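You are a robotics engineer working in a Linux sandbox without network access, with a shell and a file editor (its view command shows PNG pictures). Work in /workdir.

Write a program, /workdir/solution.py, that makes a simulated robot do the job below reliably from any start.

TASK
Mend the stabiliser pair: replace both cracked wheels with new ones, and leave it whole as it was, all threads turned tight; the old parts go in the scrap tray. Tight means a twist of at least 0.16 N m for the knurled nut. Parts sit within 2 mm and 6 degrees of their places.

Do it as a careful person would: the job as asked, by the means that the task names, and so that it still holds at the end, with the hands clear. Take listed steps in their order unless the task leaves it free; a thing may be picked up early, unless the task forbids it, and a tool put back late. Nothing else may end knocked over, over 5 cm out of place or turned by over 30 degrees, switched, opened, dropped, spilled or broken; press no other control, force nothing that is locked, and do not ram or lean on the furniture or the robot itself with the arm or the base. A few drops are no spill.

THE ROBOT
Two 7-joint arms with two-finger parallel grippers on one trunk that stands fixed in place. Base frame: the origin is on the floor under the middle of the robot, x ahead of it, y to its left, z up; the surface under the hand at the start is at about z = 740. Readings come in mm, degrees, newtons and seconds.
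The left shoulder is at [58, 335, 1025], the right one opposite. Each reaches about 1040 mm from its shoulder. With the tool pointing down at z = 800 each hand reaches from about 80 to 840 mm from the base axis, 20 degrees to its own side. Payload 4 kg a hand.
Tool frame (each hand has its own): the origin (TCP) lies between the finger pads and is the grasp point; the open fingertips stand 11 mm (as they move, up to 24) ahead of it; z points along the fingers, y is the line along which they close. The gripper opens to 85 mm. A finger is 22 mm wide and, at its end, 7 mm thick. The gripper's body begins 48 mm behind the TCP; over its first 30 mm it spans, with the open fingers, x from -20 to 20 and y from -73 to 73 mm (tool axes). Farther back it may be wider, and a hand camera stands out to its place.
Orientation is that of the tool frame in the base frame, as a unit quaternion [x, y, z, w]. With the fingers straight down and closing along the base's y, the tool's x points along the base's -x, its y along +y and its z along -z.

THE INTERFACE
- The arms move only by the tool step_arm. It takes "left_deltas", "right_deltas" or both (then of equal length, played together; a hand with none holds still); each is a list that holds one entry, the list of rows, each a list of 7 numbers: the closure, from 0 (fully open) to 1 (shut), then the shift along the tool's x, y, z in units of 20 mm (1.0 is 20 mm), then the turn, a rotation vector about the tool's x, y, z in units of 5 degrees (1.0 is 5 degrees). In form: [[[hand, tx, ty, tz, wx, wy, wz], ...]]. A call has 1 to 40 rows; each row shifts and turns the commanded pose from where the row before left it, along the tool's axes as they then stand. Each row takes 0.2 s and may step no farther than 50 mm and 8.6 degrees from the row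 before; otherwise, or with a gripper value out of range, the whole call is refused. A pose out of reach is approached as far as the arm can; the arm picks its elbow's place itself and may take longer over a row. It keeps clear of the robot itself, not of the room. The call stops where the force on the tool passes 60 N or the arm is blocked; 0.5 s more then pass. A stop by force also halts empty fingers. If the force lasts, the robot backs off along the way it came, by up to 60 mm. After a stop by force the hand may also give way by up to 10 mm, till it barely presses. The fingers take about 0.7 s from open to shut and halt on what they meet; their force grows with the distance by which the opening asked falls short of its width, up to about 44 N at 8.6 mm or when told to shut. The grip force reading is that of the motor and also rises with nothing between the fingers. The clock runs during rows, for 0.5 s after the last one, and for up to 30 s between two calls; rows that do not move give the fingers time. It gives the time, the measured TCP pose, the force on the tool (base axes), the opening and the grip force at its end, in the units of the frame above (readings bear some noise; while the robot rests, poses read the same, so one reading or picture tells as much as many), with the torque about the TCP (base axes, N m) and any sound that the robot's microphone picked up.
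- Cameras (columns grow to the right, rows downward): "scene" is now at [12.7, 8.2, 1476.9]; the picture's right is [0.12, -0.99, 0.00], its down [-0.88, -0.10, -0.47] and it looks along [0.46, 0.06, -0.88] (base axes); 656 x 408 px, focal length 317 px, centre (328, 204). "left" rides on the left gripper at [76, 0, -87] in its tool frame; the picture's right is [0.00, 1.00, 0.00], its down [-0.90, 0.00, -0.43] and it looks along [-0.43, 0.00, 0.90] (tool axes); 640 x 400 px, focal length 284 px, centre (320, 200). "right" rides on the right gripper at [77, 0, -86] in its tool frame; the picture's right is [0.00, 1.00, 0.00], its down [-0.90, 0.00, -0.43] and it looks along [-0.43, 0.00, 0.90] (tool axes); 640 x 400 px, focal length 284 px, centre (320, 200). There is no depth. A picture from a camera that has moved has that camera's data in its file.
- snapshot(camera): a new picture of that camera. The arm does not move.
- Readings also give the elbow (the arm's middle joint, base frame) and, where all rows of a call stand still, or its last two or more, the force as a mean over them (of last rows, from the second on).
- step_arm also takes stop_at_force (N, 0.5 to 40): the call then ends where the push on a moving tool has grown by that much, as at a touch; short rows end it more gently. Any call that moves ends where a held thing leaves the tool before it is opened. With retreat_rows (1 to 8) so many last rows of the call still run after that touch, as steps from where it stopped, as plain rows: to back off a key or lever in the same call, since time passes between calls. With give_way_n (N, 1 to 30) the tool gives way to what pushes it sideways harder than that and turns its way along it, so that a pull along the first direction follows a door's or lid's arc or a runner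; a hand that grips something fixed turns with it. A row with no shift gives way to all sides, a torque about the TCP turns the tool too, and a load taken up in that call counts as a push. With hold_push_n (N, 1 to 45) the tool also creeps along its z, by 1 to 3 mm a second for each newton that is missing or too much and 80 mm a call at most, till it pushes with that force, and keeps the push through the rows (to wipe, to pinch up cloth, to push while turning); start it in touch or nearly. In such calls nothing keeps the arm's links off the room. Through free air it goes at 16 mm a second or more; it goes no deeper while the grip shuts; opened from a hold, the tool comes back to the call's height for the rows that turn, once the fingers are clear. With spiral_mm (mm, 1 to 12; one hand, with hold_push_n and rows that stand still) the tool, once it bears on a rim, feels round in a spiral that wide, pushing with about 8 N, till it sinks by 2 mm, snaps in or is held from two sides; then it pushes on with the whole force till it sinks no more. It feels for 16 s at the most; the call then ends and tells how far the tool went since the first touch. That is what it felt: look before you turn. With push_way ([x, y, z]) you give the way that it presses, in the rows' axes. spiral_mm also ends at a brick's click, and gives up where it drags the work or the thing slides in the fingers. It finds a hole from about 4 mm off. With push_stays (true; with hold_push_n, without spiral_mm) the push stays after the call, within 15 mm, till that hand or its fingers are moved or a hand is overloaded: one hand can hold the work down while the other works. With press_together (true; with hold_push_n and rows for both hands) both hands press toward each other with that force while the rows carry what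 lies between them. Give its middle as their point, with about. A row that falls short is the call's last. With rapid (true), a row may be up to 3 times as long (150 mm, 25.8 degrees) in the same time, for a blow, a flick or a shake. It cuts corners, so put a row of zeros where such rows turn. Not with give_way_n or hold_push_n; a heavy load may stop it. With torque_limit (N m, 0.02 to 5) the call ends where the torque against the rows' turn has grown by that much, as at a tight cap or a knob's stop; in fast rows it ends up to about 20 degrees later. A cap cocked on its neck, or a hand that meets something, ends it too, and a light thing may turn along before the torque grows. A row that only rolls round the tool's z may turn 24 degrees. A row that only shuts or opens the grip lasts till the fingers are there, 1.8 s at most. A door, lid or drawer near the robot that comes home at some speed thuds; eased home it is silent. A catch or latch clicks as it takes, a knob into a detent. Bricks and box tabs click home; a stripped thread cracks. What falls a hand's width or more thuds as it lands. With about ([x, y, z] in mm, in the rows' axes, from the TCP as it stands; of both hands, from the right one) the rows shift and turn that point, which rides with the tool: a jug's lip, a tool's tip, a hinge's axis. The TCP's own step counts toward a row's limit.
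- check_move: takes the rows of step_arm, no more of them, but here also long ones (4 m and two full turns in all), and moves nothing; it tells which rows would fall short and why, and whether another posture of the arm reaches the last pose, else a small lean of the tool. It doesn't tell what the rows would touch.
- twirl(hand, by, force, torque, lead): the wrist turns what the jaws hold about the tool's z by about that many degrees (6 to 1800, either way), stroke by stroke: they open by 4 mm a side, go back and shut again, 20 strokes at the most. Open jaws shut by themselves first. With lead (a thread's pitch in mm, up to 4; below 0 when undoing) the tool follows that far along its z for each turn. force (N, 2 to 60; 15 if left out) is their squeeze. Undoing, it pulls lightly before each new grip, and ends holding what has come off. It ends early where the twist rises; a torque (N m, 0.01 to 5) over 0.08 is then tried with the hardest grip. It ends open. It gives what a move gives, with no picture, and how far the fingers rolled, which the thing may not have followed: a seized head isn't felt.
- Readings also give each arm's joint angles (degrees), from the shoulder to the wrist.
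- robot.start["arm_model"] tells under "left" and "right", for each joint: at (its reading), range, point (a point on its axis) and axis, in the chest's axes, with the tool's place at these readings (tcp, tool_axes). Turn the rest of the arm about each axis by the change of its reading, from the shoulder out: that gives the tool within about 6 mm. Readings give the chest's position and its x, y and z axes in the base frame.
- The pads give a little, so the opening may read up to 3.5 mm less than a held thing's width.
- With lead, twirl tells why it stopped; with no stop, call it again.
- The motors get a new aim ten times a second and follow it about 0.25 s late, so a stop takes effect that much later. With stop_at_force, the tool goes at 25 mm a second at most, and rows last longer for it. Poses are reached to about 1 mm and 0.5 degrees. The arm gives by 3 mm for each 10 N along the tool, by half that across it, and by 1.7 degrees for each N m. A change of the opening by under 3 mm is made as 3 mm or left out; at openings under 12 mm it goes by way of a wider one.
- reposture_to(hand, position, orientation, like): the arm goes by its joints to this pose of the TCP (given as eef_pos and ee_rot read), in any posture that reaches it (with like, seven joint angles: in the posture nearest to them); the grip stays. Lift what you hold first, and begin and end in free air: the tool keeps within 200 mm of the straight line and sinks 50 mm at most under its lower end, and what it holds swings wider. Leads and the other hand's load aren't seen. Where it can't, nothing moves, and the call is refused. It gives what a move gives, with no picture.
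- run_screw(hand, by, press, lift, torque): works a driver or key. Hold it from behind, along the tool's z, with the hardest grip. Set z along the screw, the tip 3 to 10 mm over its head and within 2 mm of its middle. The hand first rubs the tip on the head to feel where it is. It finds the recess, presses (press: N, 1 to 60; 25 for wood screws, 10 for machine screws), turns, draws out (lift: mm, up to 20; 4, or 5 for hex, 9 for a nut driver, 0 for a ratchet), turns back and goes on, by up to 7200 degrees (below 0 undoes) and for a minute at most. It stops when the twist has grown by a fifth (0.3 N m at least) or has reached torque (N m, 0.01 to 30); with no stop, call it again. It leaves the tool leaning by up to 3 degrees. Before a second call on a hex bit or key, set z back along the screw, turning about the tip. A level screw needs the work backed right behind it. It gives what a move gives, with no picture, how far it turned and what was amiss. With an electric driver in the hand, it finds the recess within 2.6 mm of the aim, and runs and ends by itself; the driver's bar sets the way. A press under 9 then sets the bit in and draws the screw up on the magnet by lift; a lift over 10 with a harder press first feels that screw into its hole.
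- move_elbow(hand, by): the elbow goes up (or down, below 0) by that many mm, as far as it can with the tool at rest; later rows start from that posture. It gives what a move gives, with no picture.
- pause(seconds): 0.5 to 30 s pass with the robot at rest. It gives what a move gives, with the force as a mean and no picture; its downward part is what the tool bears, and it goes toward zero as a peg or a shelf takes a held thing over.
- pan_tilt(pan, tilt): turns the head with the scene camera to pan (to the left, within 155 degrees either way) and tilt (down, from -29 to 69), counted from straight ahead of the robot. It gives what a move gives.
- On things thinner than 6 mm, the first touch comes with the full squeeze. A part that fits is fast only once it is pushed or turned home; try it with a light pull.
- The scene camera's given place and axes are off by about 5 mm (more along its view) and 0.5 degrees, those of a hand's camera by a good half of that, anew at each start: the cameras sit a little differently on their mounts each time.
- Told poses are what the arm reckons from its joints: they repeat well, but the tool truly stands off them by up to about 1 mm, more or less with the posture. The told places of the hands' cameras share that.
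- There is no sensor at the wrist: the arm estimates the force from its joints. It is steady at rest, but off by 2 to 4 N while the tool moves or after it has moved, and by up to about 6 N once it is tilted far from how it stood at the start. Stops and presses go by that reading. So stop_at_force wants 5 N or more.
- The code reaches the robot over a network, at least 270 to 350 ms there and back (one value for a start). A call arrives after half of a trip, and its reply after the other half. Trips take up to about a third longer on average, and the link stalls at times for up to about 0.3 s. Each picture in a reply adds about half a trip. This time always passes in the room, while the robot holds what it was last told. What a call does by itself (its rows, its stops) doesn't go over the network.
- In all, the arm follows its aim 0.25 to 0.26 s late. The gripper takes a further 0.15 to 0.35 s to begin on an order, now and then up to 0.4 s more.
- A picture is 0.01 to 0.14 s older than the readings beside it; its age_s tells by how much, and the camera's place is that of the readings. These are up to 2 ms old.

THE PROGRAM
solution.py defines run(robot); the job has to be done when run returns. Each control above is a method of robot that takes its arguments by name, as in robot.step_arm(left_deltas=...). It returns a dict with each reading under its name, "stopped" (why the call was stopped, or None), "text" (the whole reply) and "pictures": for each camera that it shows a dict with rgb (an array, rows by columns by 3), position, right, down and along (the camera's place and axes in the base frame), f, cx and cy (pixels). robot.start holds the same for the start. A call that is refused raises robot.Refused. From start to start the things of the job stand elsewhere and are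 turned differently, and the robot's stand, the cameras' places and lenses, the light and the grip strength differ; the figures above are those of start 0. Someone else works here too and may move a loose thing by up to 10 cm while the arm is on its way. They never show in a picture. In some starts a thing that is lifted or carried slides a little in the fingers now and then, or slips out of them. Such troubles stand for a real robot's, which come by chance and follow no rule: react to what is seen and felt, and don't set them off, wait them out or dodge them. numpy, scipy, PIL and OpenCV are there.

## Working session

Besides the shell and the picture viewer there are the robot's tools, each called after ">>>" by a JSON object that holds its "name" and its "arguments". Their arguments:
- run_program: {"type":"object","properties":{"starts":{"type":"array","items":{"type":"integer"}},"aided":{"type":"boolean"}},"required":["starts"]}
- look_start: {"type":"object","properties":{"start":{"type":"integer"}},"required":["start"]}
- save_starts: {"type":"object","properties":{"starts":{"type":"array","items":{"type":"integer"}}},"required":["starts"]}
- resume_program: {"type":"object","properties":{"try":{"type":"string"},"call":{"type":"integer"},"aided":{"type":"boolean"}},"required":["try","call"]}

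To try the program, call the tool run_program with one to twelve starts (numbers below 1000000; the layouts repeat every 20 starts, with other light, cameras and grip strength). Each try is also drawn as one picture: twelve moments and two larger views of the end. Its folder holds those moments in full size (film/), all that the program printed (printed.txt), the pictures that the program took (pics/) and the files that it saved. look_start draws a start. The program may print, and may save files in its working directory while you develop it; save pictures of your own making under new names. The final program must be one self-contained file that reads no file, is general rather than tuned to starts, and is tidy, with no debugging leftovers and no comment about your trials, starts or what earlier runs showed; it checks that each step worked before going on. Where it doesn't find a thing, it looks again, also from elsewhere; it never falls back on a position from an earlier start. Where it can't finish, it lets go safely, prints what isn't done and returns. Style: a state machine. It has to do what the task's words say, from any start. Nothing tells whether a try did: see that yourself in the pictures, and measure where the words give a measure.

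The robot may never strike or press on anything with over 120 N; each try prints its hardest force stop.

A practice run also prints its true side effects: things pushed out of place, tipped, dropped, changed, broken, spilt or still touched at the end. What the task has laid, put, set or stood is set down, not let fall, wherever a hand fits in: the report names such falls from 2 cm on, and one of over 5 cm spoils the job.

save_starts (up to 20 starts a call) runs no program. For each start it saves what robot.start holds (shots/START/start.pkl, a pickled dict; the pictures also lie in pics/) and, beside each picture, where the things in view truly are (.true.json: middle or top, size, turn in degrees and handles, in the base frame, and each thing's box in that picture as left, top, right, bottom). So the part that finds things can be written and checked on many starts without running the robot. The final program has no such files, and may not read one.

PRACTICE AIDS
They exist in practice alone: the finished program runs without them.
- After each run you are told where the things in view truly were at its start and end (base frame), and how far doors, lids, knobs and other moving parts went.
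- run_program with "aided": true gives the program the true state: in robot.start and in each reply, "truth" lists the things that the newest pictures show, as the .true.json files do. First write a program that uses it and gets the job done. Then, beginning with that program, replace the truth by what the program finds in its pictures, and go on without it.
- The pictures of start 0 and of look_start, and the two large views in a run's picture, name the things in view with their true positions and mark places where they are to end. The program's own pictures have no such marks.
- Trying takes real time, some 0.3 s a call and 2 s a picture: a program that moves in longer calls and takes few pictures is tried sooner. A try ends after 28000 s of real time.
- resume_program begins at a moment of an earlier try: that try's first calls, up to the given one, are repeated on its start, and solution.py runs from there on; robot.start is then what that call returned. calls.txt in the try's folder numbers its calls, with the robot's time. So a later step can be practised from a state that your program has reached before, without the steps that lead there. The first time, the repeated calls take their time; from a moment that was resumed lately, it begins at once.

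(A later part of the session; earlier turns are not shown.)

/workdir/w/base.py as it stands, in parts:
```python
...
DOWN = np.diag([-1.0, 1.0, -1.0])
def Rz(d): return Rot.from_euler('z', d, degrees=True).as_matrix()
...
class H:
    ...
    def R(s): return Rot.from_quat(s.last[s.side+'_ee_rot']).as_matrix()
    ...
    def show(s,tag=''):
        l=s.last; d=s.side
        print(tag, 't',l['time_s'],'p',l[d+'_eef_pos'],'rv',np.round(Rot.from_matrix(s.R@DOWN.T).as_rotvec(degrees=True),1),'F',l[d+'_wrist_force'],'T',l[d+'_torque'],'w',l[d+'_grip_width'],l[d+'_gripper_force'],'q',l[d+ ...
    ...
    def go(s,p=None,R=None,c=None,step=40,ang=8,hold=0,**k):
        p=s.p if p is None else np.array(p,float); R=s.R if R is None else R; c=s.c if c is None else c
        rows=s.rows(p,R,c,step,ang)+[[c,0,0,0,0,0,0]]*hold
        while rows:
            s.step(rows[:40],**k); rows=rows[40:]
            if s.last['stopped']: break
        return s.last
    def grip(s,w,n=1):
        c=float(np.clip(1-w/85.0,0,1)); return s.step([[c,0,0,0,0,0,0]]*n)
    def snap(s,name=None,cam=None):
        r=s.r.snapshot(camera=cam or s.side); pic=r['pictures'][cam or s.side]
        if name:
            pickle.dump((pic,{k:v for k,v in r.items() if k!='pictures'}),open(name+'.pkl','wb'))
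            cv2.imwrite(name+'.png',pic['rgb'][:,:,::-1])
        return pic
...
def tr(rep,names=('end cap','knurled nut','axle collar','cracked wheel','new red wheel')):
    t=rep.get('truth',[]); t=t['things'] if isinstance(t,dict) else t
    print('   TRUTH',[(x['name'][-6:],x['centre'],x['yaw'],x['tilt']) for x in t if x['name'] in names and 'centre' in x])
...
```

>>> {"name": "run_program", "arguments": {"starts": [0], "aided": true}}

```text
start 0: the program ran to its end; ended at 215 s after 39 calls; force stops 0; side effects: none; picture: runs/003_start0/film.png
truly, at the start (base frame, mm): new red wheel middle [298.0, 306.0, 760.0], turned -97.0 degrees; axle collar middle [395.0, 135.0, 821.0], turned -90.0 degrees; new red wheel middle [433.0, 492.0, 760.0], turned -118.0 degrees; axle collar middle [395.0, -35.0, 821.0], turned -90.0 degrees; knurled nut middle [395.0, 135.0, 832.0], turned -90.0 degrees; end cap middle [395.0, 135.0, 848.0], turned -90.0 degrees; knurled nut middle [395.0, -35.0, 832.0], turned -90.0 degrees; end cap middle [395.0, -35.0, 848.0], turned -90.0 degrees; cracked wheel middle [395.0, 135.0, 796.0], turned -90.0 degrees; cracked wheel middle [395.0, -35.0, 796.0], turned -90.0 degrees; scrap tray top [432.0, -317.0, 744.0], turned -93.0 degrees; scrap tray middle [432.0, -317.0, 758.0], turned -93.0 degrees; leaflet middle [713.0, 147.0, 873.0], turned -90.0 degrees
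truly, at the end (base frame, mm): new red wheel middle [298.0, 306.0, 760.0], turned -97.0 degrees; new red wheel middle [433.0, 492.0, 760.0], turned -118.0 degrees; axle collar middle [395.0, -35.0, 821.0], turned -90.0 degrees; knurled nut middle [395.0, 135.0, 832.0], turned -90.0 degrees; end cap middle [395.0, 135.0, 848.0], turned -90.0 degrees; knurled nut middle [395.0, -35.0, 838.0], turned -89.0 degrees; end cap middle [270.0, -99.0, 749.0], turned -90.0 degrees; cracked wheel middle [395.0, 135.0, 796.0], turned -90.0 degrees; cracked wheel middle [395.0, -35.0, 796.0], turned -90.0 degrees; scrap tray top [432.0, -317.0, 744.0], turned -93.0 degrees; scrap tray middle [432.0, -317.0, 758.0], turned -93.0 degrees; leaflet middle [713.0, 147.0, 873.0], turned -90.0 degrees
.0, 0), ('ed nut', [395.0, 135.0, 832.0], -90.0, 0), ('nd cap', [395.0, 135.0, 848.0], -90.0, 0), ('ed nut', [395.0, -35.0, 832.0], -90.0, 0), ('nd cap', [395.0, -34.0, 894.0], -90.0, 1), (' wheel', [395.0, 135.0, 796.0], -90.0, 0), (' wheel', [395.0, -35.0, 796.0], -90.0, 0)]
 t 25.4 p [270.8, -100.3, 779.7] rv [  0.   -0.1 -45. ] F [0.0, -0.4, 1.1] T [0.14, -0.21, 0.11] w 22.1 44.4 q [42.5, 30.8, -6.2, 131.1, 10.2, 18.6, 77.4] stop None snd []
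touch t 27.6 p [271.2, -99.4, 765.6] rv [  0.   -0.1 -45. ] F [0.8, 0.5, 1.3] T [-0.09, -0.07, 0.11] w 22.1 44.0 q [43.3, 33.2, -5.3, 131.4, 10.9, 15.8, 76.7] stop stopped in row 7 (right hand): the force on the tool changed by as much as was asked; the commanded pose now lies on the row's line, as far along as the tool got snd []
   TEXT ["right joints allow a turn about the tool's z of: [340.0, -160.0]", "stopped in row 7 (right hand): the force on the tool changed by as much as was asked; the commanded pose now lies on the row's line, as far along as the tool got"]
 t 38.6 p [394.7, -34.6, 851.8] rv [  0.5  -0.1 -45. ] F [-0.1, -1.2, 0.7] T [0.24, -0.2, 0.22] w 44.9 0.0 q [34.2, 32.3, -10.1, 102.9, 7.4, 44.9, 87.0] stop None snd []
twirl t 88.2 p [394.3, -34.4, 853.8] rv [  0.2   0.7 -45.3] F [0.6, -0.4, -0.7] T [0.01, 0.06, 0.17] w 44.4 0.1 q [20.1, 36.0, -31.3, 101.7, 22.9, 48.8, 72.9] stop None snd []
   TEXT ['fingers rolled: -360.0', 'strokes: 5']
   TRUTH [('ed nut', [395.0, 135.0, 832.0], -90.0, 0), ('ed nut', [395.0, -35.0, 834.0], -88.0, 0)]
twirl t 130.3 p [394.7, -34.8, 855.9] rv [  0.2   1.1 -45.5] F [-0.3, -0.8, -0.9] T [0.11, -0.06, 0.04] w 44.4 0.1 q [17.8, 36.8, -34.6, 101.2, 24.9, 50.1, 71.0] stop None snd []
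   TEXT ['fingers rolled: -360.0', 'strokes: 4']
   TRUTH [('ed nut', [395.0, 135.0, 832.0], -90.0, 0), ('ed nut', [395.0, -35.0, 835.0], -88.0, 0)]
twirl t 172.1 p [395.2, -34.7, 857.2] rv [ -0.5   1.3 -45.7] F [-1.1, 0.8, -0.4] T [-0.14, -0.23, 0.17] w 44.9 0.2 q [17.6, 37.2, -35.3, 100.4, 25.1, 51.5, 70.8] stop None snd []
   TEXT ['fingers rolled: -360.0', 'strokes: 4']
   TRUTH [('ed nut', [395.0, 135.0, 832.0], -90.0, 0), ('ed nut', [395.0, -35.0, 837.0], -88.0, 0)]
twirl t 214.5 p [394.9, -34.2, 859.5] rv [ -0.9   1.5 -45.6] F [0.8, -0.3, 1.7] T [0.19, -0.03, 0.0] w 44.9 0.0 q [17.6, 37.4, -35.6, 99.7, 25.0, 52.7, 70.8] stop None snd []
   TEXT ['fingers rolled: -360.0', 'strokes: 4']
   TRUTH [('ed nut', [395.0, 135.0, 832.0], -90.0, 0), ('ed nut', [395.0, -35.0, 838.0], -89.0, 0)]
```

```bash
cd /workdir && cat > w/mk.py <<'E'
import sys,glob
from PIL import Image, ImageDraw
# mk.py dir scale cols [crop=l,t,r,b] names...
d=sys.argv[1]; s=float(sys.argv[2]); c=int(sys.argv[3]); ns=sys.argv[4:]; crop=None
if d=='last': d=sorted(glob.glob('/workdir/runs/*'))[-1]
if ns[0].startswith('crop='): crop=[int(v) for v in ns[0][5:].split(',')]; ns=ns[1:]
ims=[Image.open(f'{d}/{n}' + ('' if n.endswith(('.png','.jpg')) else '.png')).convert('RGB') for n in ns]
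if crop: ims=[i.crop(crop) for i in ims]
W,H=int(ims[0].width*s),int(ims[0].height*s)
im=Image.new('RGB',(W*c,H*((len(ns)+c-1)//c)))
for i,(n,x) in enumerate(zip(ns,ims)):
    x=x.resize((W,H),Image.LANCZOS); ImageDraw.Draw(x).text((3,3),n,fill=(255,255,0)); im.paste(x,(W*(i%c),H*(i//c)))
im.save('/workdir/w/a.png')
E
cat $(ls -d runs/* | tail -1)/printed.txt; python3 w/mk.py last 1.5 3 crop=190,130,450,400 cap_pre cap_grip cap_held cap_down axle_nut nut_pre
```

```text
 t 5.9 p [394.9, -34.7, 920.1] rv [  0.    0.1 -45. ] F [-1.4, -0.3, 2.1] T [0.07, -0.38, -0.09] w 47.1 0.1 q [34.0, 26.6, -10.4, 97.2, 5.4, 56.7, 88.6] stop None snd []
 t 7.5 p [395.7, -34.9, 865.1] rv [  0.1   0.1 -45. ] F [-0.1, 0.0, -0.1] T [0.05, -0.29, 0.27] w 47.1 0.0 q [34.1, 31.3, -10.1, 101.5, 6.9, 47.8, 87.6] stop None snd []
 t 8.5 p [395.2, -35.2, 864.6] rv [ -0.1  -0.6 -45. ] F [0.0, 0.3, -1.0] T [-0.02, -0.24, 0.14] w 47.1 0.0 q [34.9, 31.2, -9.7, 101.8, 7.6, 47.5, 86.8] stop None snd []
grip t 10.6 p [395.0, -35.1, 864.7] rv [  0.   -0.6 -45. ] F [0.0, 0.2, -1.0] T [-0.03, -0.24, 0.11] w 22.1 43.5 q [34.9, 31.2, -9.7, 101.8, 7.5, 47.5, 86.7] stop None snd []
pull t 12.1 p [395.0, -35.1, 864.8] rv [ -0.1  -0.5 -45. ] F [1.2, 1.4, -8.5] T [0.01, -0.27, 0.11] w 22.1 43.7 q [34.8, 31.2, -9.8, 101.8, 7.5, 47.5, 86.7] stop None snd []
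   TEXT ["right joints allow a turn about the tool's z of: [330.0, -140.0]"]
pull t 13.8 p [394.7, -35.9, 869.8] rv [  0.   -0.6 -45. ] F [1.3, 1.4, -1.8] T [-0.08, -0.08, 0.17] w 22.1 43.9 q [34.7, 30.6, -9.9, 101.6, 7.4, 48.2, 86.9] stop None snd ['pop']
   TEXT ["right joints allow a turn about the tool's z of: [330.0, -140.0]", 'heard: pop']
pull t 14.8 p [394.8, -35.7, 873.4] rv [  0.   -0.6 -45. ] F [0.5, 0.9, -2.0] T [-0.11, -0.13, 0.15] w 22.1 44.2 q [35.6, 30.2, -8.5, 101.3, 6.4, 48.8, 87.8] stop None snd []
   TEXT ["right joints allow a turn about the tool's z of: [330.0, -140.0]"]
pull t 16.0 p [394.7, -35.7, 876.4] rv [  0.   -0.6 -45. ] F [-0.2, -0.1, -2.8] T [0.06, -0.1, 0.1] w 22.1 43.6 q [35.6, 29.9, -8.6, 101.1, 6.4, 49.2, 87.8] stop None snd []
   TEXT ["right joints allow a turn about the tool's z of: [330.0, -140.0]"]
pull t 17.0 p [394.6, -35.7, 879.8] rv [  0.   -0.6 -45. ] F [-0.1, 0.0, -1.9] T [0.09, -0.14, -0.02] w 22.1 43.3 q [35.5, 29.6, -8.7, 101.0, 6.3, 49.7, 87.9] stop None snd []
   TEXT ["right joints allow a turn about the tool's z of: [330.0, -140.0]"]
pull t 18.0 p [394.9, -35.8, 882.3] rv [  0.   -0.6 -45. ] F [-0.5, 0.6, -2.2] T [-0.13, -0.13, -0.07] w 22.1 43.6 q [35.4, 29.4, -8.8, 100.7, 6.3, 50.2, 87.9] stop None snd []
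   TEXT ["right joints allow a turn about the tool's z of: [330.0, -140.0]"]
pull t 19.7 p [394.6, -35.8, 885.1] rv [  0.   -0.6 -45. ] F [-0.2, 0.7, -1.8] T [-0.21, -0.07, 0.0] w 22.1 44.1 q [35.4, 29.1, -8.8, 100.5, 6.2, 50.6, 88.0] stop None snd []
   TEXT ["right joints allow a turn about the tool's z of: [330.0, -140.0]"]
pull t 20.7 p [394.4, -35.7, 888.6] rv [  0.   -0.6 -45. ] F [0.1, -0.6, -1.9] T [-0.06, -0.02, 0.14] w 22.1 44.0 q [35.4, 28.8, -8.9, 100.2, 6.2, 51.2, 88.0] stop None snd []
   TEXT ["right joints allow a turn about the tool's z of: [330.0, -140.0]"]
 t 21.7 p [395.2, -34.2, 910.1] rv [  0.    0.5 -44.9] F [-1.0, 0.9, -0.4] T [-0.15, -0.19, 0.04] w 22.1 44.0 q [34.2, 27.5, -9.8, 97.8, 5.0, 55.3, 89.3] stop None snd []
   TRUTH [(' wheel', [298.0, 306.0, 760.0], -97.0, 0), (' wheel', [433.0, 492.0, 760.0], -118.0, 0), ('collar', [395.0, -35.0, 821.0], -90.0, 0), ('ed nut', [395.0, 135.0, 832.0], -90.0, 0), ('nd cap', [395.0, 135.0, 848.0], -90.0, 0), ('ed nut', [395.0, -35.0, 832.0], -90.0, 0), ('nd cap', [395.0, -34.0, 894.0], -90.0, 1), (' wheel', [395.0, 135.0, 796.0], -90.0, 0), (' wheel', [395.0, -35.0, 796.0], -90.0, 0)]
 t 25.4 p [270.8, -100.3, 779.7] rv [  0.   -0.1 -45. ] F [0.0, -0.4, 1.1] T [0.14, -0.21, 0.11] w 22.1 44.4 q [42.5, 30.8, -6.2, 131.1, 10.2, 18.6, 77.4] stop None snd []
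touch t 27.6 p [271.2, -99.4, 765.6] rv [  0.   -0.1 -45. ] F [0.8, 0.5, 1.3] T [-0.09, -0.07, 0.11] w 22.1 44.0 q [43.3, 33.2, -5.3, 131.4, 10.9, 15.8, 76.7] stop stopped in row 7 (right hand): the force on the tool changed by as much as was asked; the commanded pose now lies on the row's line, as far along as the tool got snd []
   TEXT ["right joints allow a turn about the tool's z of: [340.0, -160.0]", "stopped in row 7 (right hand): the force on the tool changed by as much as was asked; the commanded pose now lies on the row's line, as far along as the tool got"]
 t 38.6 p [394.7, -34.6, 851.8] rv [  0.5  -0.1 -45. ] F [-0.1, -1.2, 0.7] T [0.24, -0.2, 0.22] w 44.9 0.0 q [34.2, 32.3, -10.1, 102.9, 7.4, 44.9, 87.0] stop None snd []
twirl t 88.2 p [394.3, -34.4, 853.8] rv [  0.2   0.7 -45.3] F [0.6, -0.4, -0.7] T [0.01, 0.06, 0.17] w 44.4 0.1 q [20.1, 36.0, -31.3, 101.7, 22.9, 48.8, 72.9] stop None snd []
   TEXT ['fingers rolled: -360.0', 'strokes: 5']
   TRUTH [('ed nut', [395.0, 135.0, 832.0], -90.0, 0), ('ed nut', [395.0, -35.0, 834.0], -88.0, 0)]
twirl t 130.3 p [394.7, -34.8, 855.9] rv [  0.2   1.1 -45.5] F [-0.3, -0.8, -0.9] T [0.11, -0.06, 0.04] w 44.4 0.1 q [17.8, 36.8, -34.6, 101.2, 24.9, 50.1, 71.0] stop None snd []
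   TEXT ['fingers rolled: -360.0', 'strokes: 4']
   TRUTH [('ed nut', [395.0, 135.0, 832.0], -90.0, 0), ('ed nut', [395.0, -35.0, 835.0], -88.0, 0)]
twirl t 172.1 p [395.2, -34.7, 857.2] rv [ -0.5   1.3 -45.7] F [-1.1, 0.8, -0.4] T [-0.14, -0.23, 0.17] w 44.9 0.2 q [17.6, 37.2, -35.3, 100.4, 25.1, 51.5, 70.8] stop None snd []
   TEXT ['fingers rolled: -360.0', 'strokes: 4']
   TRUTH [('ed nut', [395.0, 135.0, 832.0], -90.0, 0), ('ed nut', [395.0, -35.0, 837.0], -88.0, 0)]
twirl t 214.5 p [394.9, -34.2, 859.5] rv [ -0.9   1.5 -45.6] F [0.8, -0.3, 1.7] T [0.19, -0.03, 0.0] w 44.9 0.0 q [17.6, 37.4, -35.6, 99.7, 25.0, 52.7, 70.8] stop None snd []
   TEXT ['fingers rolled: -360.0', 'strokes: 4']
   TRUTH [('ed nut', [395.0, 135.0, 832.0], -90.0, 0), ('ed nut', [395.0, -35.0, 838.0], -89.0, 0)]
```

View /workdir/w/a.png

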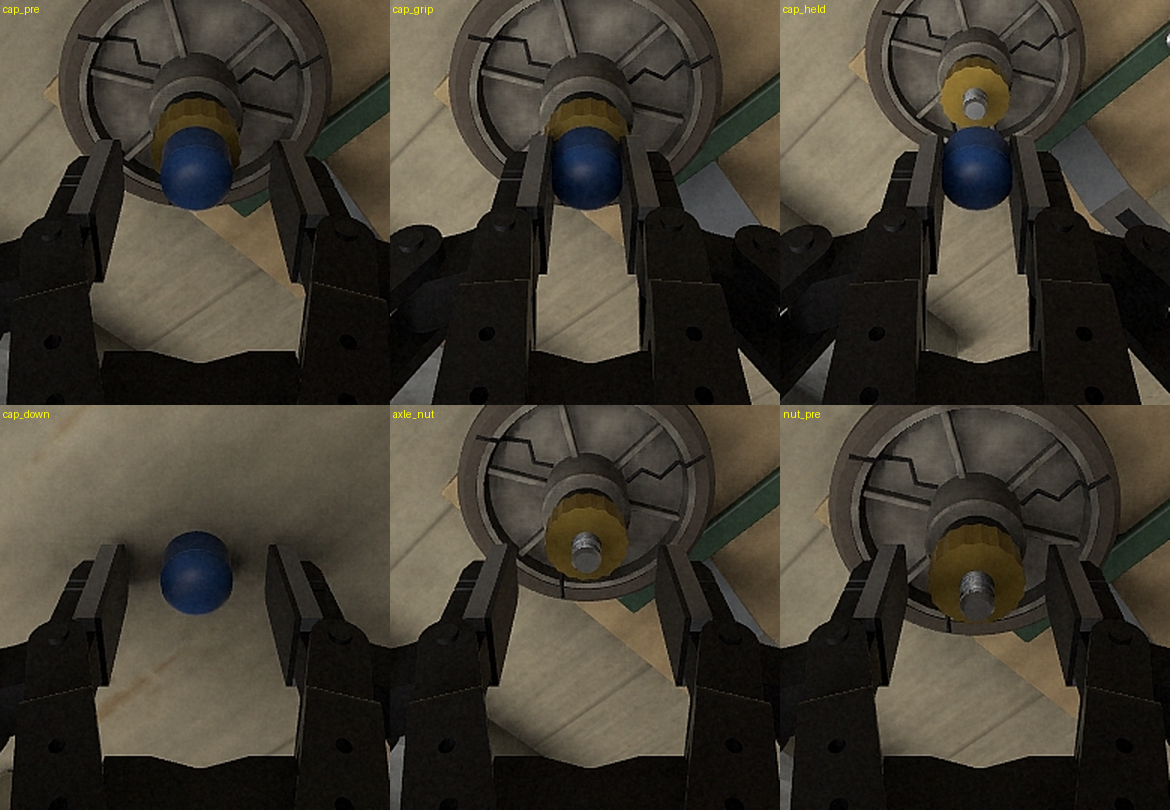

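```bash
cd /workdir && tail -3 runs/003_start0/calls.txt && cat >> w/base.py <<'E'
import builtins
_log=open('log.txt','w')
def print(*a): builtins.print(*a,file=_log,flush=True)
def _show(s,tag=''):
    l=s.last; d=s.side
    print(tag,'t',l['time_s'],'p',l[d+'_eef_pos'],'rv',np.round(Rot.from_matrix(s.R@DOWN.T).as_rotvec(degrees=True),1),'F',l[d+'_wrist_force'],'Tz',l[d+'_torque'][2],'w',l[d+'_grip_width'],l[d+'_gripper_force'],'q7',l[d+'_joint angles'][6],[x[:150] for x in l['text'].split('\n') if not x.startswith(('left','right','chest','head','time_s','truth'))])
H.show=_show
E
cat > w/e3.py <<'E'
def run(robot):
    L=H(robot,'left'); R=H(robot,'right')
    A=np.array([395,-35,0.])
    Q=Rz(-45)@DOWN
    R.go(A+[0,0,857.5],Q)
    for i in range(14):
        R.last=robot.twirl(hand='right',by=-360,force=30,lead=-1.5); R.show('twirl')
        r=robot.snapshot(camera='right'); tr(r,('knurled nut',))
        if R.w<35: break
    R.c=1
    R.snap('nut_off')
    R.go(A+[0,0,900],Q); R.snap('nut_held'); R.show()
    P=np.array([270,-160,0.])
    R.go(P+[0,0,900],Q); R.go(P+[0,0,780],Q); R.show()
    R.go(P+[0,0,755],Q,step=3,stop_at_force=6); R.show('touch')
    R.grip(50); R.snap('nut_down'); R.go(P+[0,0,830],Q); R.snap('nut_parked');R.go(P+[0,0,920],Q)
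    R.go(A+[0,0,920],Q); R.go(A+[0,0,875],Q); R.snap('axle_collar')
    R.go(A+[0,0,841.5],Q,step=10); R.show(); R.snap('collar_pre'); R.grip(0); R.show()
    R.go(A+[0,0,900],Q,step=5); R.show(); R.snap('collar_held')
    P=np.array([270,-40,0.])
    R.go(P+[0,0,900],Q); R.go(P+[0,0,780],Q); R.show()
    R.go(P+[0,0,755],Q,step=3,stop_at_force=6); R.show('touch')
    R.grip(50); R.snap('collar_down'); R.go(P+[0,0,830],Q); R.snap('collar_parked');R.go(P+[0,0,920],Q)
    R.go(A+[0,0,920],Q); R.go(A+[0,0,875],Q); R.snap('axle_wheel')
    R.go(A+[0,0,824],Q,step=5,stop_at_force=8); R.show(); R.snap('wheel_pre'); R.grip(0); R.show()
    R.go(A+[0,0,920],Q,step=5); R.show(); R.snap('wheel_held'); tr(R.last)
    P=np.array([432-65,-313,0.])
    R.go(P+[0,0,920],Q); R.go(P+[0,0,810],Q); R.show()
    R.go(P+[0,0,770],Q,step=3,stop_at_force=6); R.show('touch')
    R.grip(50); R.snap('wheel_down'); R.go(P+[0,0,920],Q); R.snap('wheel_parked')
    R.go(A+[0,0,920],Q); R.go(A+[0,0,880],Q); R.snap('axle'); R.go(A+[40,-40,850],Q); R.snap('axle2')
    R.go(A+[0,0,950],Q)
E
cat w/base.py w/e3.py > solution.py
```

```text
37 172.4 s snapshot
38 214.5 s twirl
39 214.8 s snapshot
```

>>> {"name": "resume_program", "arguments": {"try": "003_start0", "call": 39, "aided": true}}

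```text
start 0: the program ran to its end; ended at 687 s after 63 calls; force stops 0; side effects: none; picture: runs/004_start0/film.png
truly, at the start (base frame, mm): new red wheel middle [298.0, 306.0, 760.0], turned -97.0 degrees; axle collar middle [395.0, 135.0, 821.0], turned -90.0 degrees; new red wheel middle [433.0, 492.0, 760.0], turned -118.0 degrees; axle collar middle [395.0, -35.0, 821.0], turned -90.0 degrees; knurled nut middle [395.0, 135.0, 832.0], turned -90.0 degrees; end cap middle [395.0, 135.0, 848.0], turned -90.0 degrees; knurled nut middle [395.0, -35.0, 832.0], turned -90.0 degrees; end cap middle [395.0, -35.0, 848.0], turned -90.0 degrees; cracked wheel middle [395.0, 135.0, 796.0], turned -90.0 degrees; cracked wheel middle [395.0, -35.0, 796.0], turned -90.0 degrees; scrap tray top [432.0, -317.0, 744.0], turned -93.0 degrees; scrap tray middle [432.0, -317.0, 758.0], turned -93.0 degrees; leaflet middle [713.0, 147.0, 873.0], turned -90.0 degrees
truly, at the end (base frame, mm): new red wheel middle [298.0, 306.0, 760.0], turned -97.0 degrees; axle collar middle [395.0, 135.0, 821.0], turned -90.0 degrees; new red wheel middle [433.0, 492.0, 760.0], turned -118.0 degrees; axle collar middle [366.0, -312.0, 789.0], turned -90.0 degrees; knurled nut middle [395.0, 135.0, 832.0], turned -90.0 degrees; end cap middle [395.0, 135.0, 848.0], turned -90.0 degrees; knurled nut middle [270.0, -40.0, 746.0], turned -91.0 degrees; end cap middle [270.0, -99.0, 749.0], turned -90.0 degrees; cracked wheel middle [395.0, 135.0, 796.0], turned -90.0 degrees; cracked wheel middle [367.0, -313.0, 764.0], turned -90.0 degrees; scrap tray top [432.0, -317.0, 744.0], turned -93.0 degrees; scrap tray middle [432.0, -317.0, 758.0], turned -93.0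 degrees; leaflet middle [713.0, 147.0, 873.0], turned -90.0 degrees
```

```bash
cd /workdir; cat $(ls -d runs/* | tail -1)/log.txt; python3 w/mk.py last 1.3 4 crop=190,80,450,350 nut_off nut_held nut_parked axle_collar collar_held collar_parked axle_wheel wheel_pre wheel_held wheel_parked axle axle2
```

```text
twirl t 257.3 p [394.9, -35.2, 859.1] rv [  0.1  -0.2 -45. ] F [-0.6, 1.7, 0.2] Tz 0.02 w 44.4 0.0 q7 69.7 ['fingers rolled: -360.0', 'strokes: 4']
   TRUTH [('ed nut', [395.0, 135.0, 832.0], -90.0, 0), ('ed nut', [395.0, -35.0, 840.0], -88.0, 0)]
twirl t 299.8 p [394.4, -35.0, 861.0] rv [  0.7  -0.5 -45.5] F [0.8, -0.1, 0.5] Tz 0.06 w 44.9 0.1 q7 69.1 ['fingers rolled: -360.0', 'strokes: 4']
   TRUTH [('ed nut', [395.0, 135.0, 832.0], -90.0, 0), ('ed nut', [395.0, -35.0, 841.0], -88.0, 0)]
twirl t 348.9 p [394.2, -35.0, 861.8] rv [  0.6  -0.5 -36.5] F [-0.5, -0.1, 0.9] Tz 0.08 w 44.9 0.1 q7 76.4 ['fingers rolled: -148.0', 'strokes: 6', 'stopped: it turns too hard, or the strokes slip, at about 0.47 N m']
   TRUTH [('ed nut', [395.0, 135.0, 832.0], -90.0, 0), ('ed nut', [395.0, -35.0, 841.0], -86.0, 0)]
twirl t 429.6 p [394.5, -35.1, 863.3] rv [  0.5  -0.4 -69.5] F [-0.1, 1.2, 0.3] Tz 0.08 w 44.9 0.1 q7 49.5 ['fingers rolled: -300.0', 'strokes: 10', 'stopped: it turns too hard, or the strokes slip, at about 0.48 N m']
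   TRUTH [('ed nut', [395.0, 135.0, 832.0], -90.0, 0), ('ed nut', [395.0, -35.0, 841.0], -89.0, 0)]
twirl t 513.9 p [394.6, -35.4, 865.6] rv [  0.9   0.1 -71. ] F [0.1, -0.8, 0.9] Tz 0.12 w 44.9 0.0 q7 48.7 ['fingers rolled: -360.0', 'strokes: 10']
   TRUTH [('ed nut', [395.0, 135.0, 832.0], -90.0, 0), ('ed nut', [395.0, -35.0, 841.0], -86.0, 0)]
twirl t 587.9 p [393.8, -35.3, 868.0] rv [   0.6    0.3 -141.5] F [0.3, 0.6, -0.7] Tz 0.12 w 44.9 0.0 q7 -10.1 ['fingers rolled: -291.0', 'strokes: 8']
   TRUTH [('ed nut', [395.0, 135.0, 832.0], -90.0, 0), ('ed nut', [395.0, -35.0, 841.0], -86.0, 0)]
twirl t 617.9 p [394.2, -34.8, 872.0] rv [  0.5  -0.8 -64.8] F [0.5, -1.4, 0.4] Tz 0.05 w 9.2 44.4 q7 52.4 ['fingers rolled: -114.0', 'strokes: 3', 'stopped: the grip shut on nothing']
   TRUTH [('ed nut', [395.0, 135.0, 832.0], -90.0, 0), ('ed nut', [395.0, -35.0, 841.0], -87.0, 0)]
 t 619.9 p [394.4, -35.4, 893.0] rv [  0.5  -0.4 -50.1] F [-0.3, 0.7, -0.9] Tz 0.06 w 0.0 35.0 q7 66.5 ['stopped in row 3 (right hand): the held thing left the tool; the commanded pose is now the measured one']
 t 623.7 p [269.8, -160.3, 780.1] rv [ -0.4   0.1 -44.8] F [0.6, 0.0, 0.3] Tz 0.03 w 0.0 35.2 q7 53.9 []
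touch t 626.1 p [270.3, -159.7, 763.9] rv [ -0.2  -0.1 -44.8] F [0.8, -0.7, 2.0] Tz 0.13 w 0.0 35.6 q7 50.3 ["stopped in row 8 (right hand): the force on the tool changed by as much as was asked; the commanded pose now lies on the row's line, as far along as t"]
 t 636.8 p [395.1, -34.7, 841.9] rv [  0.   -0.2 -45.1] F [0.3, 0.8, 2.1] Tz 0.08 w 49.9 0.1 q7 65.7 []
 t 639.4 p [394.9, -35.2, 842.1] rv [  0.   -0.2 -45.2] F [-1.5, -0.6, 3.0] Tz -0.01 w 29.7 44.0 q7 65.7 []
 t 642.6 p [395.6, -35.2, 899.5] rv [  0.    0.1 -45. ] F [-0.5, 0.0, -1.9] Tz 0.16 w 29.7 43.6 q7 69.9 []
 t 646.3 p [268.9, -39.1, 780.3] rv [  0.   0. -45.] F [0.1, 0.1, -0.1] Tz 0.19 w 29.7 43.7 q7 43.4 []
touch t 648.6 p [270.7, -39.7, 763.9] rv [  0.   0. -45.] F [-1.3, 0.9, 2.9] Tz 0.11 w 29.7 43.7 q7 41.8 ["stopped in row 8 (right hand): the force on the tool changed by as much as was asked; the commanded pose now lies on the row's line, as far along as t"]
 t 660.5 p [395.6, -34.8, 823.8] rv [ -0.5  -0.1 -45. ] F [-0.3, 0.2, 1.6] Tz 0.05 w 49.9 0.0 q7 64.9 []
 t 663.1 p [395.8, -34.9, 824.6] rv [ -0.5  -0.1 -45. ] F [-0.9, -0.4, 2.0] Tz 0.11 w 36.1 43.5 q7 64.9 []
 t 668.1 p [394.7, -35.3, 920.2] rv [  0.   0. -45.] F [0.3, 0.1, -3.1] Tz -0.03 w 36.1 43.6 q7 71.2 []
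   TRUTH [(' wheel', [298.0, 306.0, 760.0], -97.0, 0), (' wheel', [433.0, 492.0, 760.0], -118.0, 0), ('collar', [394.0, -35.0, 917.0], -90.0, 0), ('ed nut', [395.0, 135.0, 832.0], -90.0, 0), ('nd cap', [395.0, 135.0, 848.0], -90.0, 0), ('ed nut', [270.0, -40.0, 746.0], -91.0, 0), ('nd cap', [270.0, -99.0, 749.0], -90.0, 0), (' wheel', [395.0, 135.0, 796.0], -90.0, 0), (' wheel', [394.0, -35.0, 892.0], -90.0, 0)]
 t 672.1 p [367.3, -313.2, 809.9] rv [  0.2  -0.1 -45. ] F [-0.8, 0.4, -0.2] Tz 0.14 w 36.1 43.8 q7 97.6 []
touch t 674.5 p [366.9, -313.2, 793.4] rv [  0.1  -0.1 -45. ] F [-0.5, -0.3, -1.3] Tz 0.1 w 36.1 43.8 q7 94.7 ["stopped in row 8 (right hand): the force on the tool changed by as much as was asked; the commanded pose now lies on the row's line, as far along as t"]
```

View /workdir/w/a.png

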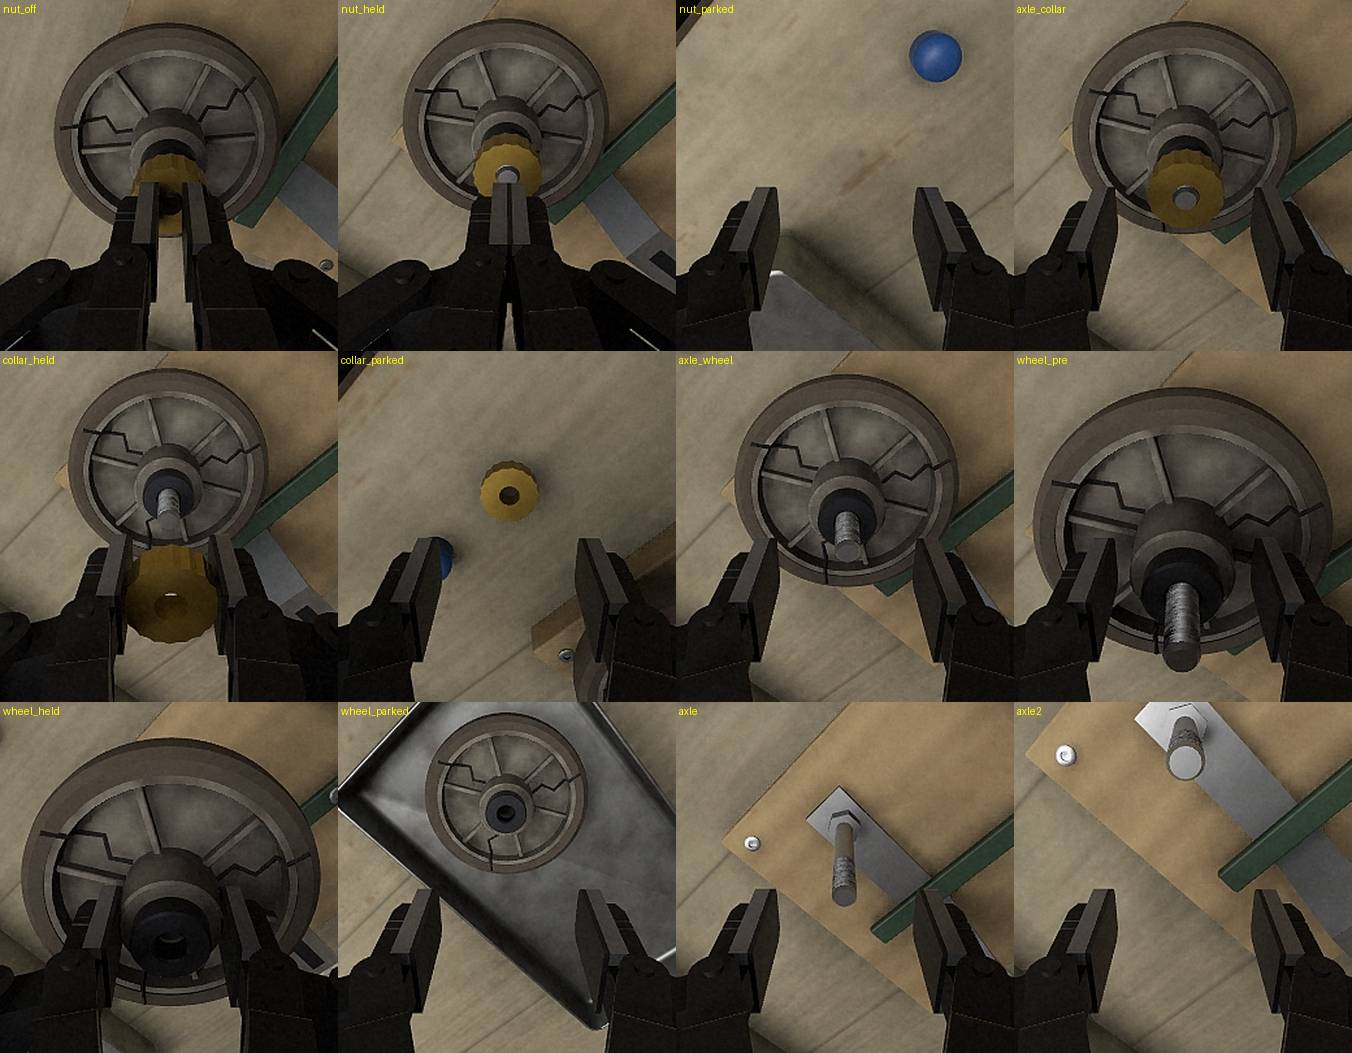

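```bash
cd /workdir && cat > w/base.py <<'E'
import numpy as np, cv2, pickle, os, builtins
from scipy.spatial.transform import Rotation as Rot
DOWN = np.diag([-1.0, 1.0, -1.0])
_log=open('log.txt','w')
def print(*a): builtins.print(*a,file=_log,flush=True)
def Rz(d): return Rot.from_euler('z', d, degrees=True).as_matrix()
def Ry(d): return Rot.from_euler('y', d, degrees=True).as_matrix()
def Rx(d): return Rot.from_euler('x', d, degrees=True).as_matrix()
def r1(v): return [round(float(x),1) for x in v]
class H:
    def __init__(s, robot, side):
        s.r=robot; s.side=side; s.last=robot.start; s.c=1-robot.start[side+'_grip_width']/85.1; s.c=min(1,max(0,s.c))
        if robot.start[side+'_gripper_force']>20: s.c=1
        s.sync()
    def sync(s): s.cp=s.p; s.cR=s.R
    @property
    def p(s): return np.array(s.last[s.side+'_eef_pos'],float)
    @property
    def R(s): return Rot.from_quat(s.last[s.side+'_ee_rot']).as_matrix()
    @property
    def F(s): return np.array(s.last[s.side+'_wrist_force'],float)
    @property
    def w(s): return s.last[s.side+'_grip_width']
    @property
    def q7(s): return s.last[s.side+'_joint angles'][6]
    def show(s,tag=''):
        l=s.last; d=s.side
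        print(tag,'t',l['time_s'],'p',l[d+'_eef_pos'],'e',r1(s.p-s.cp),r1(Rot.from_matrix(s.R@s.cR.T).as_rotvec(degrees=True)),'F',l[d+'_wrist_force'],'Tz',l[d+'_torque'][2],'w',l[d+'_grip_width'],'q7',l[d+'_joint angles'][6],[x[:170] for x in l['text'].split('\n') if not x.startswith(('left','right','chest','head','time_s','truth'))] or '')
    def rows(s,p,R,c,step=40,ang=8):
        p0=s.cp; R0=s.cR
        rv=Rot.from_matrix(R0.T@R).as_rotvec(degrees=True)
        n=int(max(1,np.ceil(np.linalg.norm(p-p0)/step),np.ceil(np.linalg.norm(rv)/ang)))
        out=[]; Rc=R0
        for i in range(n):
            d=Rc.T@((p-p0)/n)
            out.append([c,*(d/20),*(rv/n/5)])
            Rc=Rc@Rot.from_rotvec(rv/n,degrees=True).as_matrix()
        return [[float(v) for v in r] for r in out]
    def step(s,rows,**k):
        s.last=s.r.step_arm(**{s.side+'_deltas':[rows]},**k); s.c=rows[-1][0]
        p0=s.cp; R0=s.cR
        for r in rows:
            s.cp=s.cp+s.cR@np.array(r[1:4])*20; s.cR=s.cR@Rot.from_rotvec(np.array(r[4:7])*5,degrees=True).as_matrix()
        st=s.last['stopped']
        if st:
            d=s.cp-p0
            if "row's line" in st and np.linalg.norm(d)>0.1 and np.allclose(R0,s.cR,atol=1e-3):
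                d/=np.linalg.norm(d); s.cp=p0+d*((s.p-p0)@d)
            else: s.sync()
        elif 'hold_push_n' in k: s.cp=s.p
        return s.last
    def go(s,p=None,R=None,c=None,step=40,ang=8,hold=0,**k):
        p=s.cp if p is None else np.array(p,float); R=s.cR if R is None else R; c=s.c if c is None else c
        rows=s.rows(p,R,c,step,ang)+[[c,0,0,0,0,0,0]]*hold
        while rows:
            s.step(rows[:40],**k); rows=rows[40:]
            if s.last['stopped']: break
        return s.last
    def roll(s,deg,rate=24,dz=0,**k):
        n=int(np.ceil(abs(deg)/rate)); return s.step([[s.c,0,0,dz/n/20,0,0,deg/n/5]]*n,**k)
    def grip(s,w,n=1):
        c=float(np.clip(1-w/85.0,0,1)); return s.step([[c,0,0,0,0,0,0]]*n)
    def snap(s,name=None,cam=None):
        r=s.r.snapshot(camera=cam or s.side); pic=r['pictures'][cam or s.side]; s.tr=r
        if name:
            pickle.dump((pic,{k:v for k,v in r.items() if k!='pictures'}),open(name+'.pkl','wb'))
            cv2.imwrite(name+'.png',pic['rgb'][:,:,::-1])
        return pic
def truth(rep,name):
    t=rep['truth']; t=t['things'] if isinstance(t,dict) else t
    return [x for x in t if x['name']==name and 'centre' in x]
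def tr(rep,name,near):
    t=truth(rep,name)
    if t:
        x=min(t,key=lambda x:np.linalg.norm(np.array(x['centre'][:2])-near[:2])); print('   TRUTH',name,x['centre'],x['yaw'],x['tilt'])
E
cat > w/e4.py <<'E'
def run(robot):
    L=H(robot,'left'); R=H(robot,'right')
    L.go([350,420,1100],DOWN); R.last=L.last
    A=np.array([395,-35,0.])
    Q=Rz(-135)@DOWN
    R.go(A+[0,0,930],Rz(0)@DOWN,c=0); R.show()
    for i in range(4):
        R.snap(f'calA{i}'); 
        if i<3: R.roll(90); R.show()
    R.go(A+[0,0,885]); R.show()
    for i in range(4):
        R.snap(f'calB{i}'); 
        if i<3: R.roll(-90); R.show()
    R.roll(135); R.go(A+[0,0,864.5],Q,c=0.5); R.show()
    R.grip(0); R.show('grip'); R.snap('cap_grip')
    R.go(A+[0,0,880],step=3); R.show(); R.go(A+[0,0,895]); R.snap('cap_held')
    def park(P,z):
        R.go(P+[0,0,895]); R.go(P+[0,0,z+6]); R.go(P+[0,0,z-6],step=3,stop_at_force=6); R.show('touch'); R.grip(R.w+15); R.go(P+[0,0,895])
    Pc=np.array([260,-110,0.]);Pn=np.array([260,-40,0.]);Pk=np.array([260,30,0.])
    park(Pc,765)
    R.go(A+[0,0,895],c=0.5); R.go(A+[0,0,851.5]); R.show()
    R.roll(150); R.show('wound')
    for i in range(9):
        R.grip(0); R.show('grip')
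        R.roll(-300,torque_limit=1.2); R.show('undo'); 
        R.go(R.cp+[0,0,1.25+2.5],hold=2); R.show('pull');R.snap(); tr(R.tr,'knurled nut',A)
        if R.F[2]>-5 and i>3: break
        R.go(R.cp-[0,0,2.5])
        R.grip(42); R.roll(300); 
    R.go(A+[0,0,895],step=5); R.show(); R.snap('nut_held'); tr(R.tr,'knurled nut',A)
E
cat w/base.py w/e4.py > solution.py
```

```text
(no output)
```

>>> {"name": "run_program", "arguments": {"starts": [0], "aided": true}}

```text
start 0: the program ran to its end; ended at 120 s after 66 calls; force stops 0; side effects: none; picture: runs/005_start0/film.png
truly, at the start (base frame, mm): new red wheel middle [298.0, 306.0, 760.0], turned -97.0 degrees; axle collar middle [395.0, 135.0, 821.0], turned -90.0 degrees; new red wheel middle [433.0, 492.0, 760.0], turned -118.0 degrees; axle collar middle [395.0, -35.0, 821.0], turned -90.0 degrees; knurled nut middle [395.0, 135.0, 832.0], turned -90.0 degrees; end cap middle [395.0, 135.0, 848.0], turned -90.0 degrees; knurled nut middle [395.0, -35.0, 832.0], turned -90.0 degrees; end cap middle [395.0, -35.0, 848.0], turned -90.0 degrees; cracked wheel middle [395.0, 135.0, 796.0], turned -90.0 degrees; cracked wheel middle [395.0, -35.0, 796.0], turned -90.0 degrees; scrap tray top [432.0, -317.0, 744.0], turned -93.0 degrees; scrap tray middle [432.0, -317.0, 758.0], turned -93.0 degrees; leaflet middle [713.0, 147.0, 873.0], turned -90.0 degrees
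truly, at the end (base frame, mm): new red wheel middle [298.0, 306.0, 760.0], turned -97.0 degrees; axle collar middle [395.0, 135.0, 821.0], turned -90.0 degrees; new red wheel middle [433.0, 492.0, 760.0], turned -118.0 degrees; axle collar middle [395.0, -35.0, 821.0], turned -90.0 degrees; knurled nut middle [395.0, 135.0, 832.0], turned -90.0 degrees; end cap middle [395.0, 135.0, 848.0], turned -90.0 degrees; knurled nut middle [395.0, -35.0, 839.0], turned -38.0 degrees; end cap middle [260.0, -110.0, 749.0], turned -90.0 degrees; cracked wheel middle [395.0, 135.0, 796.0], turned -90.0 degrees; cracked wheel middle [395.0, -35.0, 796.0], turned -90.0 degrees; scrap tray top [432.0, -317.0, 744.0], turned -93.0 degrees; scrap tray middle [432.0, -317.0, 758.0], turned -93.0 degrees; leaflet middle [713.0, 147.0, 873.0], turned -90.0 degrees
```

```bash
cd /workdir; cat $(ls -d runs/* | tail -1)/log.txt
```

```text
 t 5.7 p [394.6, -34.5, 929.7] e [-0.4, 0.5, -0.3] [-0.0, 0.0, -0.1] F [-0.9, 0.8, 0.3] Tz 0.12 w 85.1 q7 129.1 
 t 8.1 p [394.8, -34.6, 930.0] e [-0.2, 0.4, 0.0] [0.2, 0.0, 0.2] F [-0.5, 0.6, -0.1] Tz 0.06 w 85.1 q7 75.4 
 t 10.7 p [394.7, -34.1, 930.2] e [-0.3, 0.9, 0.2] [0.2, -0.2, -0.1] F [0.0, -1.3, -1.0] Tz 0.05 w 85.1 q7 10.6 
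 t 13.4 p [395.2, -34.8, 930.3] e [0.2, 0.2, 0.3] [-0.2, -0.2, -0.2] F [0.3, 1.2, 1.6] Tz 0.09 w 85.1 q7 -71.5 
 t 15.1 p [394.6, -34.7, 884.3] e [-0.4, 0.3, -0.7] [-0.1, 0.1, 0.2] F [0.3, 0.2, 2.1] Tz 0.19 w 85.1 q7 -71.0 
 t 17.5 p [395.4, -34.5, 885.6] e [0.4, 0.5, 0.6] [0.1, -0.2, 0.3] F [0.7, 1.1, -1.1] Tz 0.01 w 85.1 q7 -16.0 
 t 20.1 p [394.8, -35.3, 884.9] e [-0.2, -0.3, -0.1] [-0.0, -0.2, 0.2] F [-0.6, 0.8, 0.0] Tz 0.18 w 85.1 q7 32.8 
 t 22.6 p [394.9, -35.0, 884.7] e [-0.1, 0.0, -0.3] [0.1, -0.2, -0.0] F [2.1, 1.1, 1.6] Tz 0.05 w 85.1 q7 83.3 
 t 27.3 p [394.8, -35.0, 864.8] e [-0.2, 0.0, 0.3] [0.1, 0.0, 0.0] F [-0.1, 1.4, 0.2] Tz 0.08 w 42.3 q7 9.0 
grip t 28.9 p [394.5, -34.7, 864.8] e [-0.5, 0.3, 0.3] [0.1, 0.1, 0.0] F [-1.0, 2.3, 0.4] Tz 0.08 w 22.1 q7 9.1 
 t 31.4 p [395.3, -34.7, 880.2] e [0.3, 0.3, 0.2] [0.1, 0.0, 0.0] F [-1.5, 0.1, -1.2] Tz -0.03 w 22.1 q7 8.7 ['heard: pop']
touch t 37.7 p [259.4, -109.9, 765.6] e [-0.6, 0.1, 0.0] [-0.0, 0.1, 0.0] F [1.0, 0.7, 0.5] Tz 0.12 w 22.1 q7 3.1 ["stopped in row 4 (right hand): the force on the tool changed by as much as was asked; the commanded pose now lies on the row's line, as far along as the tool got"]
 t 43.8 p [395.1, -35.4, 851.1] e [0.1, -0.4, -0.4] [0.1, 0.1, 0.0] F [0.4, -1.2, 1.0] Tz 0.07 w 42.8 q7 8.5 
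wound t 46.7 p [394.4, -34.2, 851.9] e [-0.6, 0.8, 0.4] [0.1, -0.2, 0.0] F [-0.3, -0.6, -0.6] Tz 0.13 w 42.8 q7 -97.9 
grip t 48.6 p [394.7, -34.7, 851.6] e [-0.3, 0.3, 0.1] [0.1, -0.1, 0.2] F [0.2, -0.7, -0.3] Tz 0.08 w 29.9 q7 -97.7 
undo t 53.3 p [393.8, -35.3, 852.7] e [-1.2, -0.3, 1.2] [0.1, -0.1, 0.2] F [-3.6, -1.8, 2.3] Tz 0.21 w 29.7 q7 105.1 
pull t 54.8 p [393.8, -35.3, 852.7] e [-1.2, -0.3, -2.5] [0.1, 0.0, 0.2] F [-2.5, 0.3, -4.4] Tz 0.19 w 29.7 q7 105.1 
   TRUTH knurled nut [395.0, -35.0, 834.0] -160.0 0
grip t 64.1 p [394.8, -34.6, 852.9] e [-0.2, 0.4, 0.2] [0.1, 0.1, 0.0] F [0.0, -0.2, 0.5] Tz 0.19 w 29.9 q7 -98.3 
undo t 68.8 p [394.1, -35.1, 854.3] e [-0.9, -0.1, 1.6] [0.1, 0.4, 0.2] F [-3.8, -2.8, 1.5] Tz 0.09 w 29.9 q7 105.5 
pull t 70.2 p [394.1, -35.1, 854.3] e [-0.9, -0.1, -2.2] [0.1, 0.2, 0.3] F [-2.7, -1.0, -5.2] Tz 0.09 w 29.9 q7 105.5 
   TRUTH knurled nut [395.0, -35.0, 835.0] 141.0 0
grip t 79.3 p [395.0, -34.5, 854.4] e [0.0, 0.5, 0.4] [0.2, -0.1, -0.1] F [0.6, 0.7, -0.5] Tz -0.06 w 29.7 q7 -94.3 
undo t 83.9 p [394.4, -35.3, 855.9] e [-0.6, -0.3, 1.9] [0.2, -0.1, 0.5] F [-3.6, -3.0, 2.1] Tz 0.23 w 29.7 q7 102.7 
pull t 85.3 p [394.4, -35.3, 855.9] e [-0.6, -0.3, -1.8] [0.2, -0.1, 0.2] F [0.3, -0.3, -7.4] Tz 0.29 w 29.7 q7 102.4 
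   TRUTH knurled nut [395.0, -35.0, 836.0] 81.0 0
grip t 94.6 p [394.6, -34.7, 855.2] e [-0.4, 0.3, -0.0] [-0.2, -0.1, 0.3] F [0.6, 0.4, -0.2] Tz 0.1 w 29.7 q7 -94.3 
undo t 99.3 p [394.0, -35.2, 856.6] e [-1.0, -0.2, 1.4] [0.1, 0.1, 0.3] F [-3.5, 0.7, 1.3] Tz 0.09 w 29.7 q7 103.3 
pull t 100.7 p [394.0, -35.2, 856.6] e [-1.0, -0.2, -2.4] [-0.0, 0.1, 0.4] F [-2.3, 2.5, -4.9] Tz 0.07 w 29.7 q7 103.4 
   TRUTH knurled nut [395.0, -35.0, 837.0] 21.0 0
grip t 110.6 p [394.9, -35.0, 856.4] e [-0.1, 0.0, -0.1] [0.2, -0.0, 0.2] F [0.0, -0.2, -0.6] Tz 0.05 w 29.9 q7 -97.2 
undo t 115.4 p [393.9, -35.2, 857.9] e [-1.1, -0.2, 1.4] [0.2, -0.1, 0.5] F [-3.5, -1.7, 3.9] Tz -0.05 w 29.9 q7 104.9 
pull t 116.8 p [393.9, -35.3, 858.0] e [-1.1, -0.3, -2.2] [0.2, 0.0, 0.4] F [-2.2, 0.4, -4.6] Tz -0.04 w 29.9 q7 105.0 
   TRUTH knurled nut [395.0, -35.0, 839.0] -38.0 0
 t 119.1 p [394.8, -35.1, 886.3] e [0.0, 0.0, 0.0] [0.0, 0.0, 0.0] F [0.2, 0.5, -1.5] Tz 0.04 w 0.0 q7 106.8 ['stopped in row 6 (right hand): the held thing left the tool; the commanded pose is now the measured one']
   TRUTH knurled nut [395.0, -35.0, 839.0] -38.0 0
```

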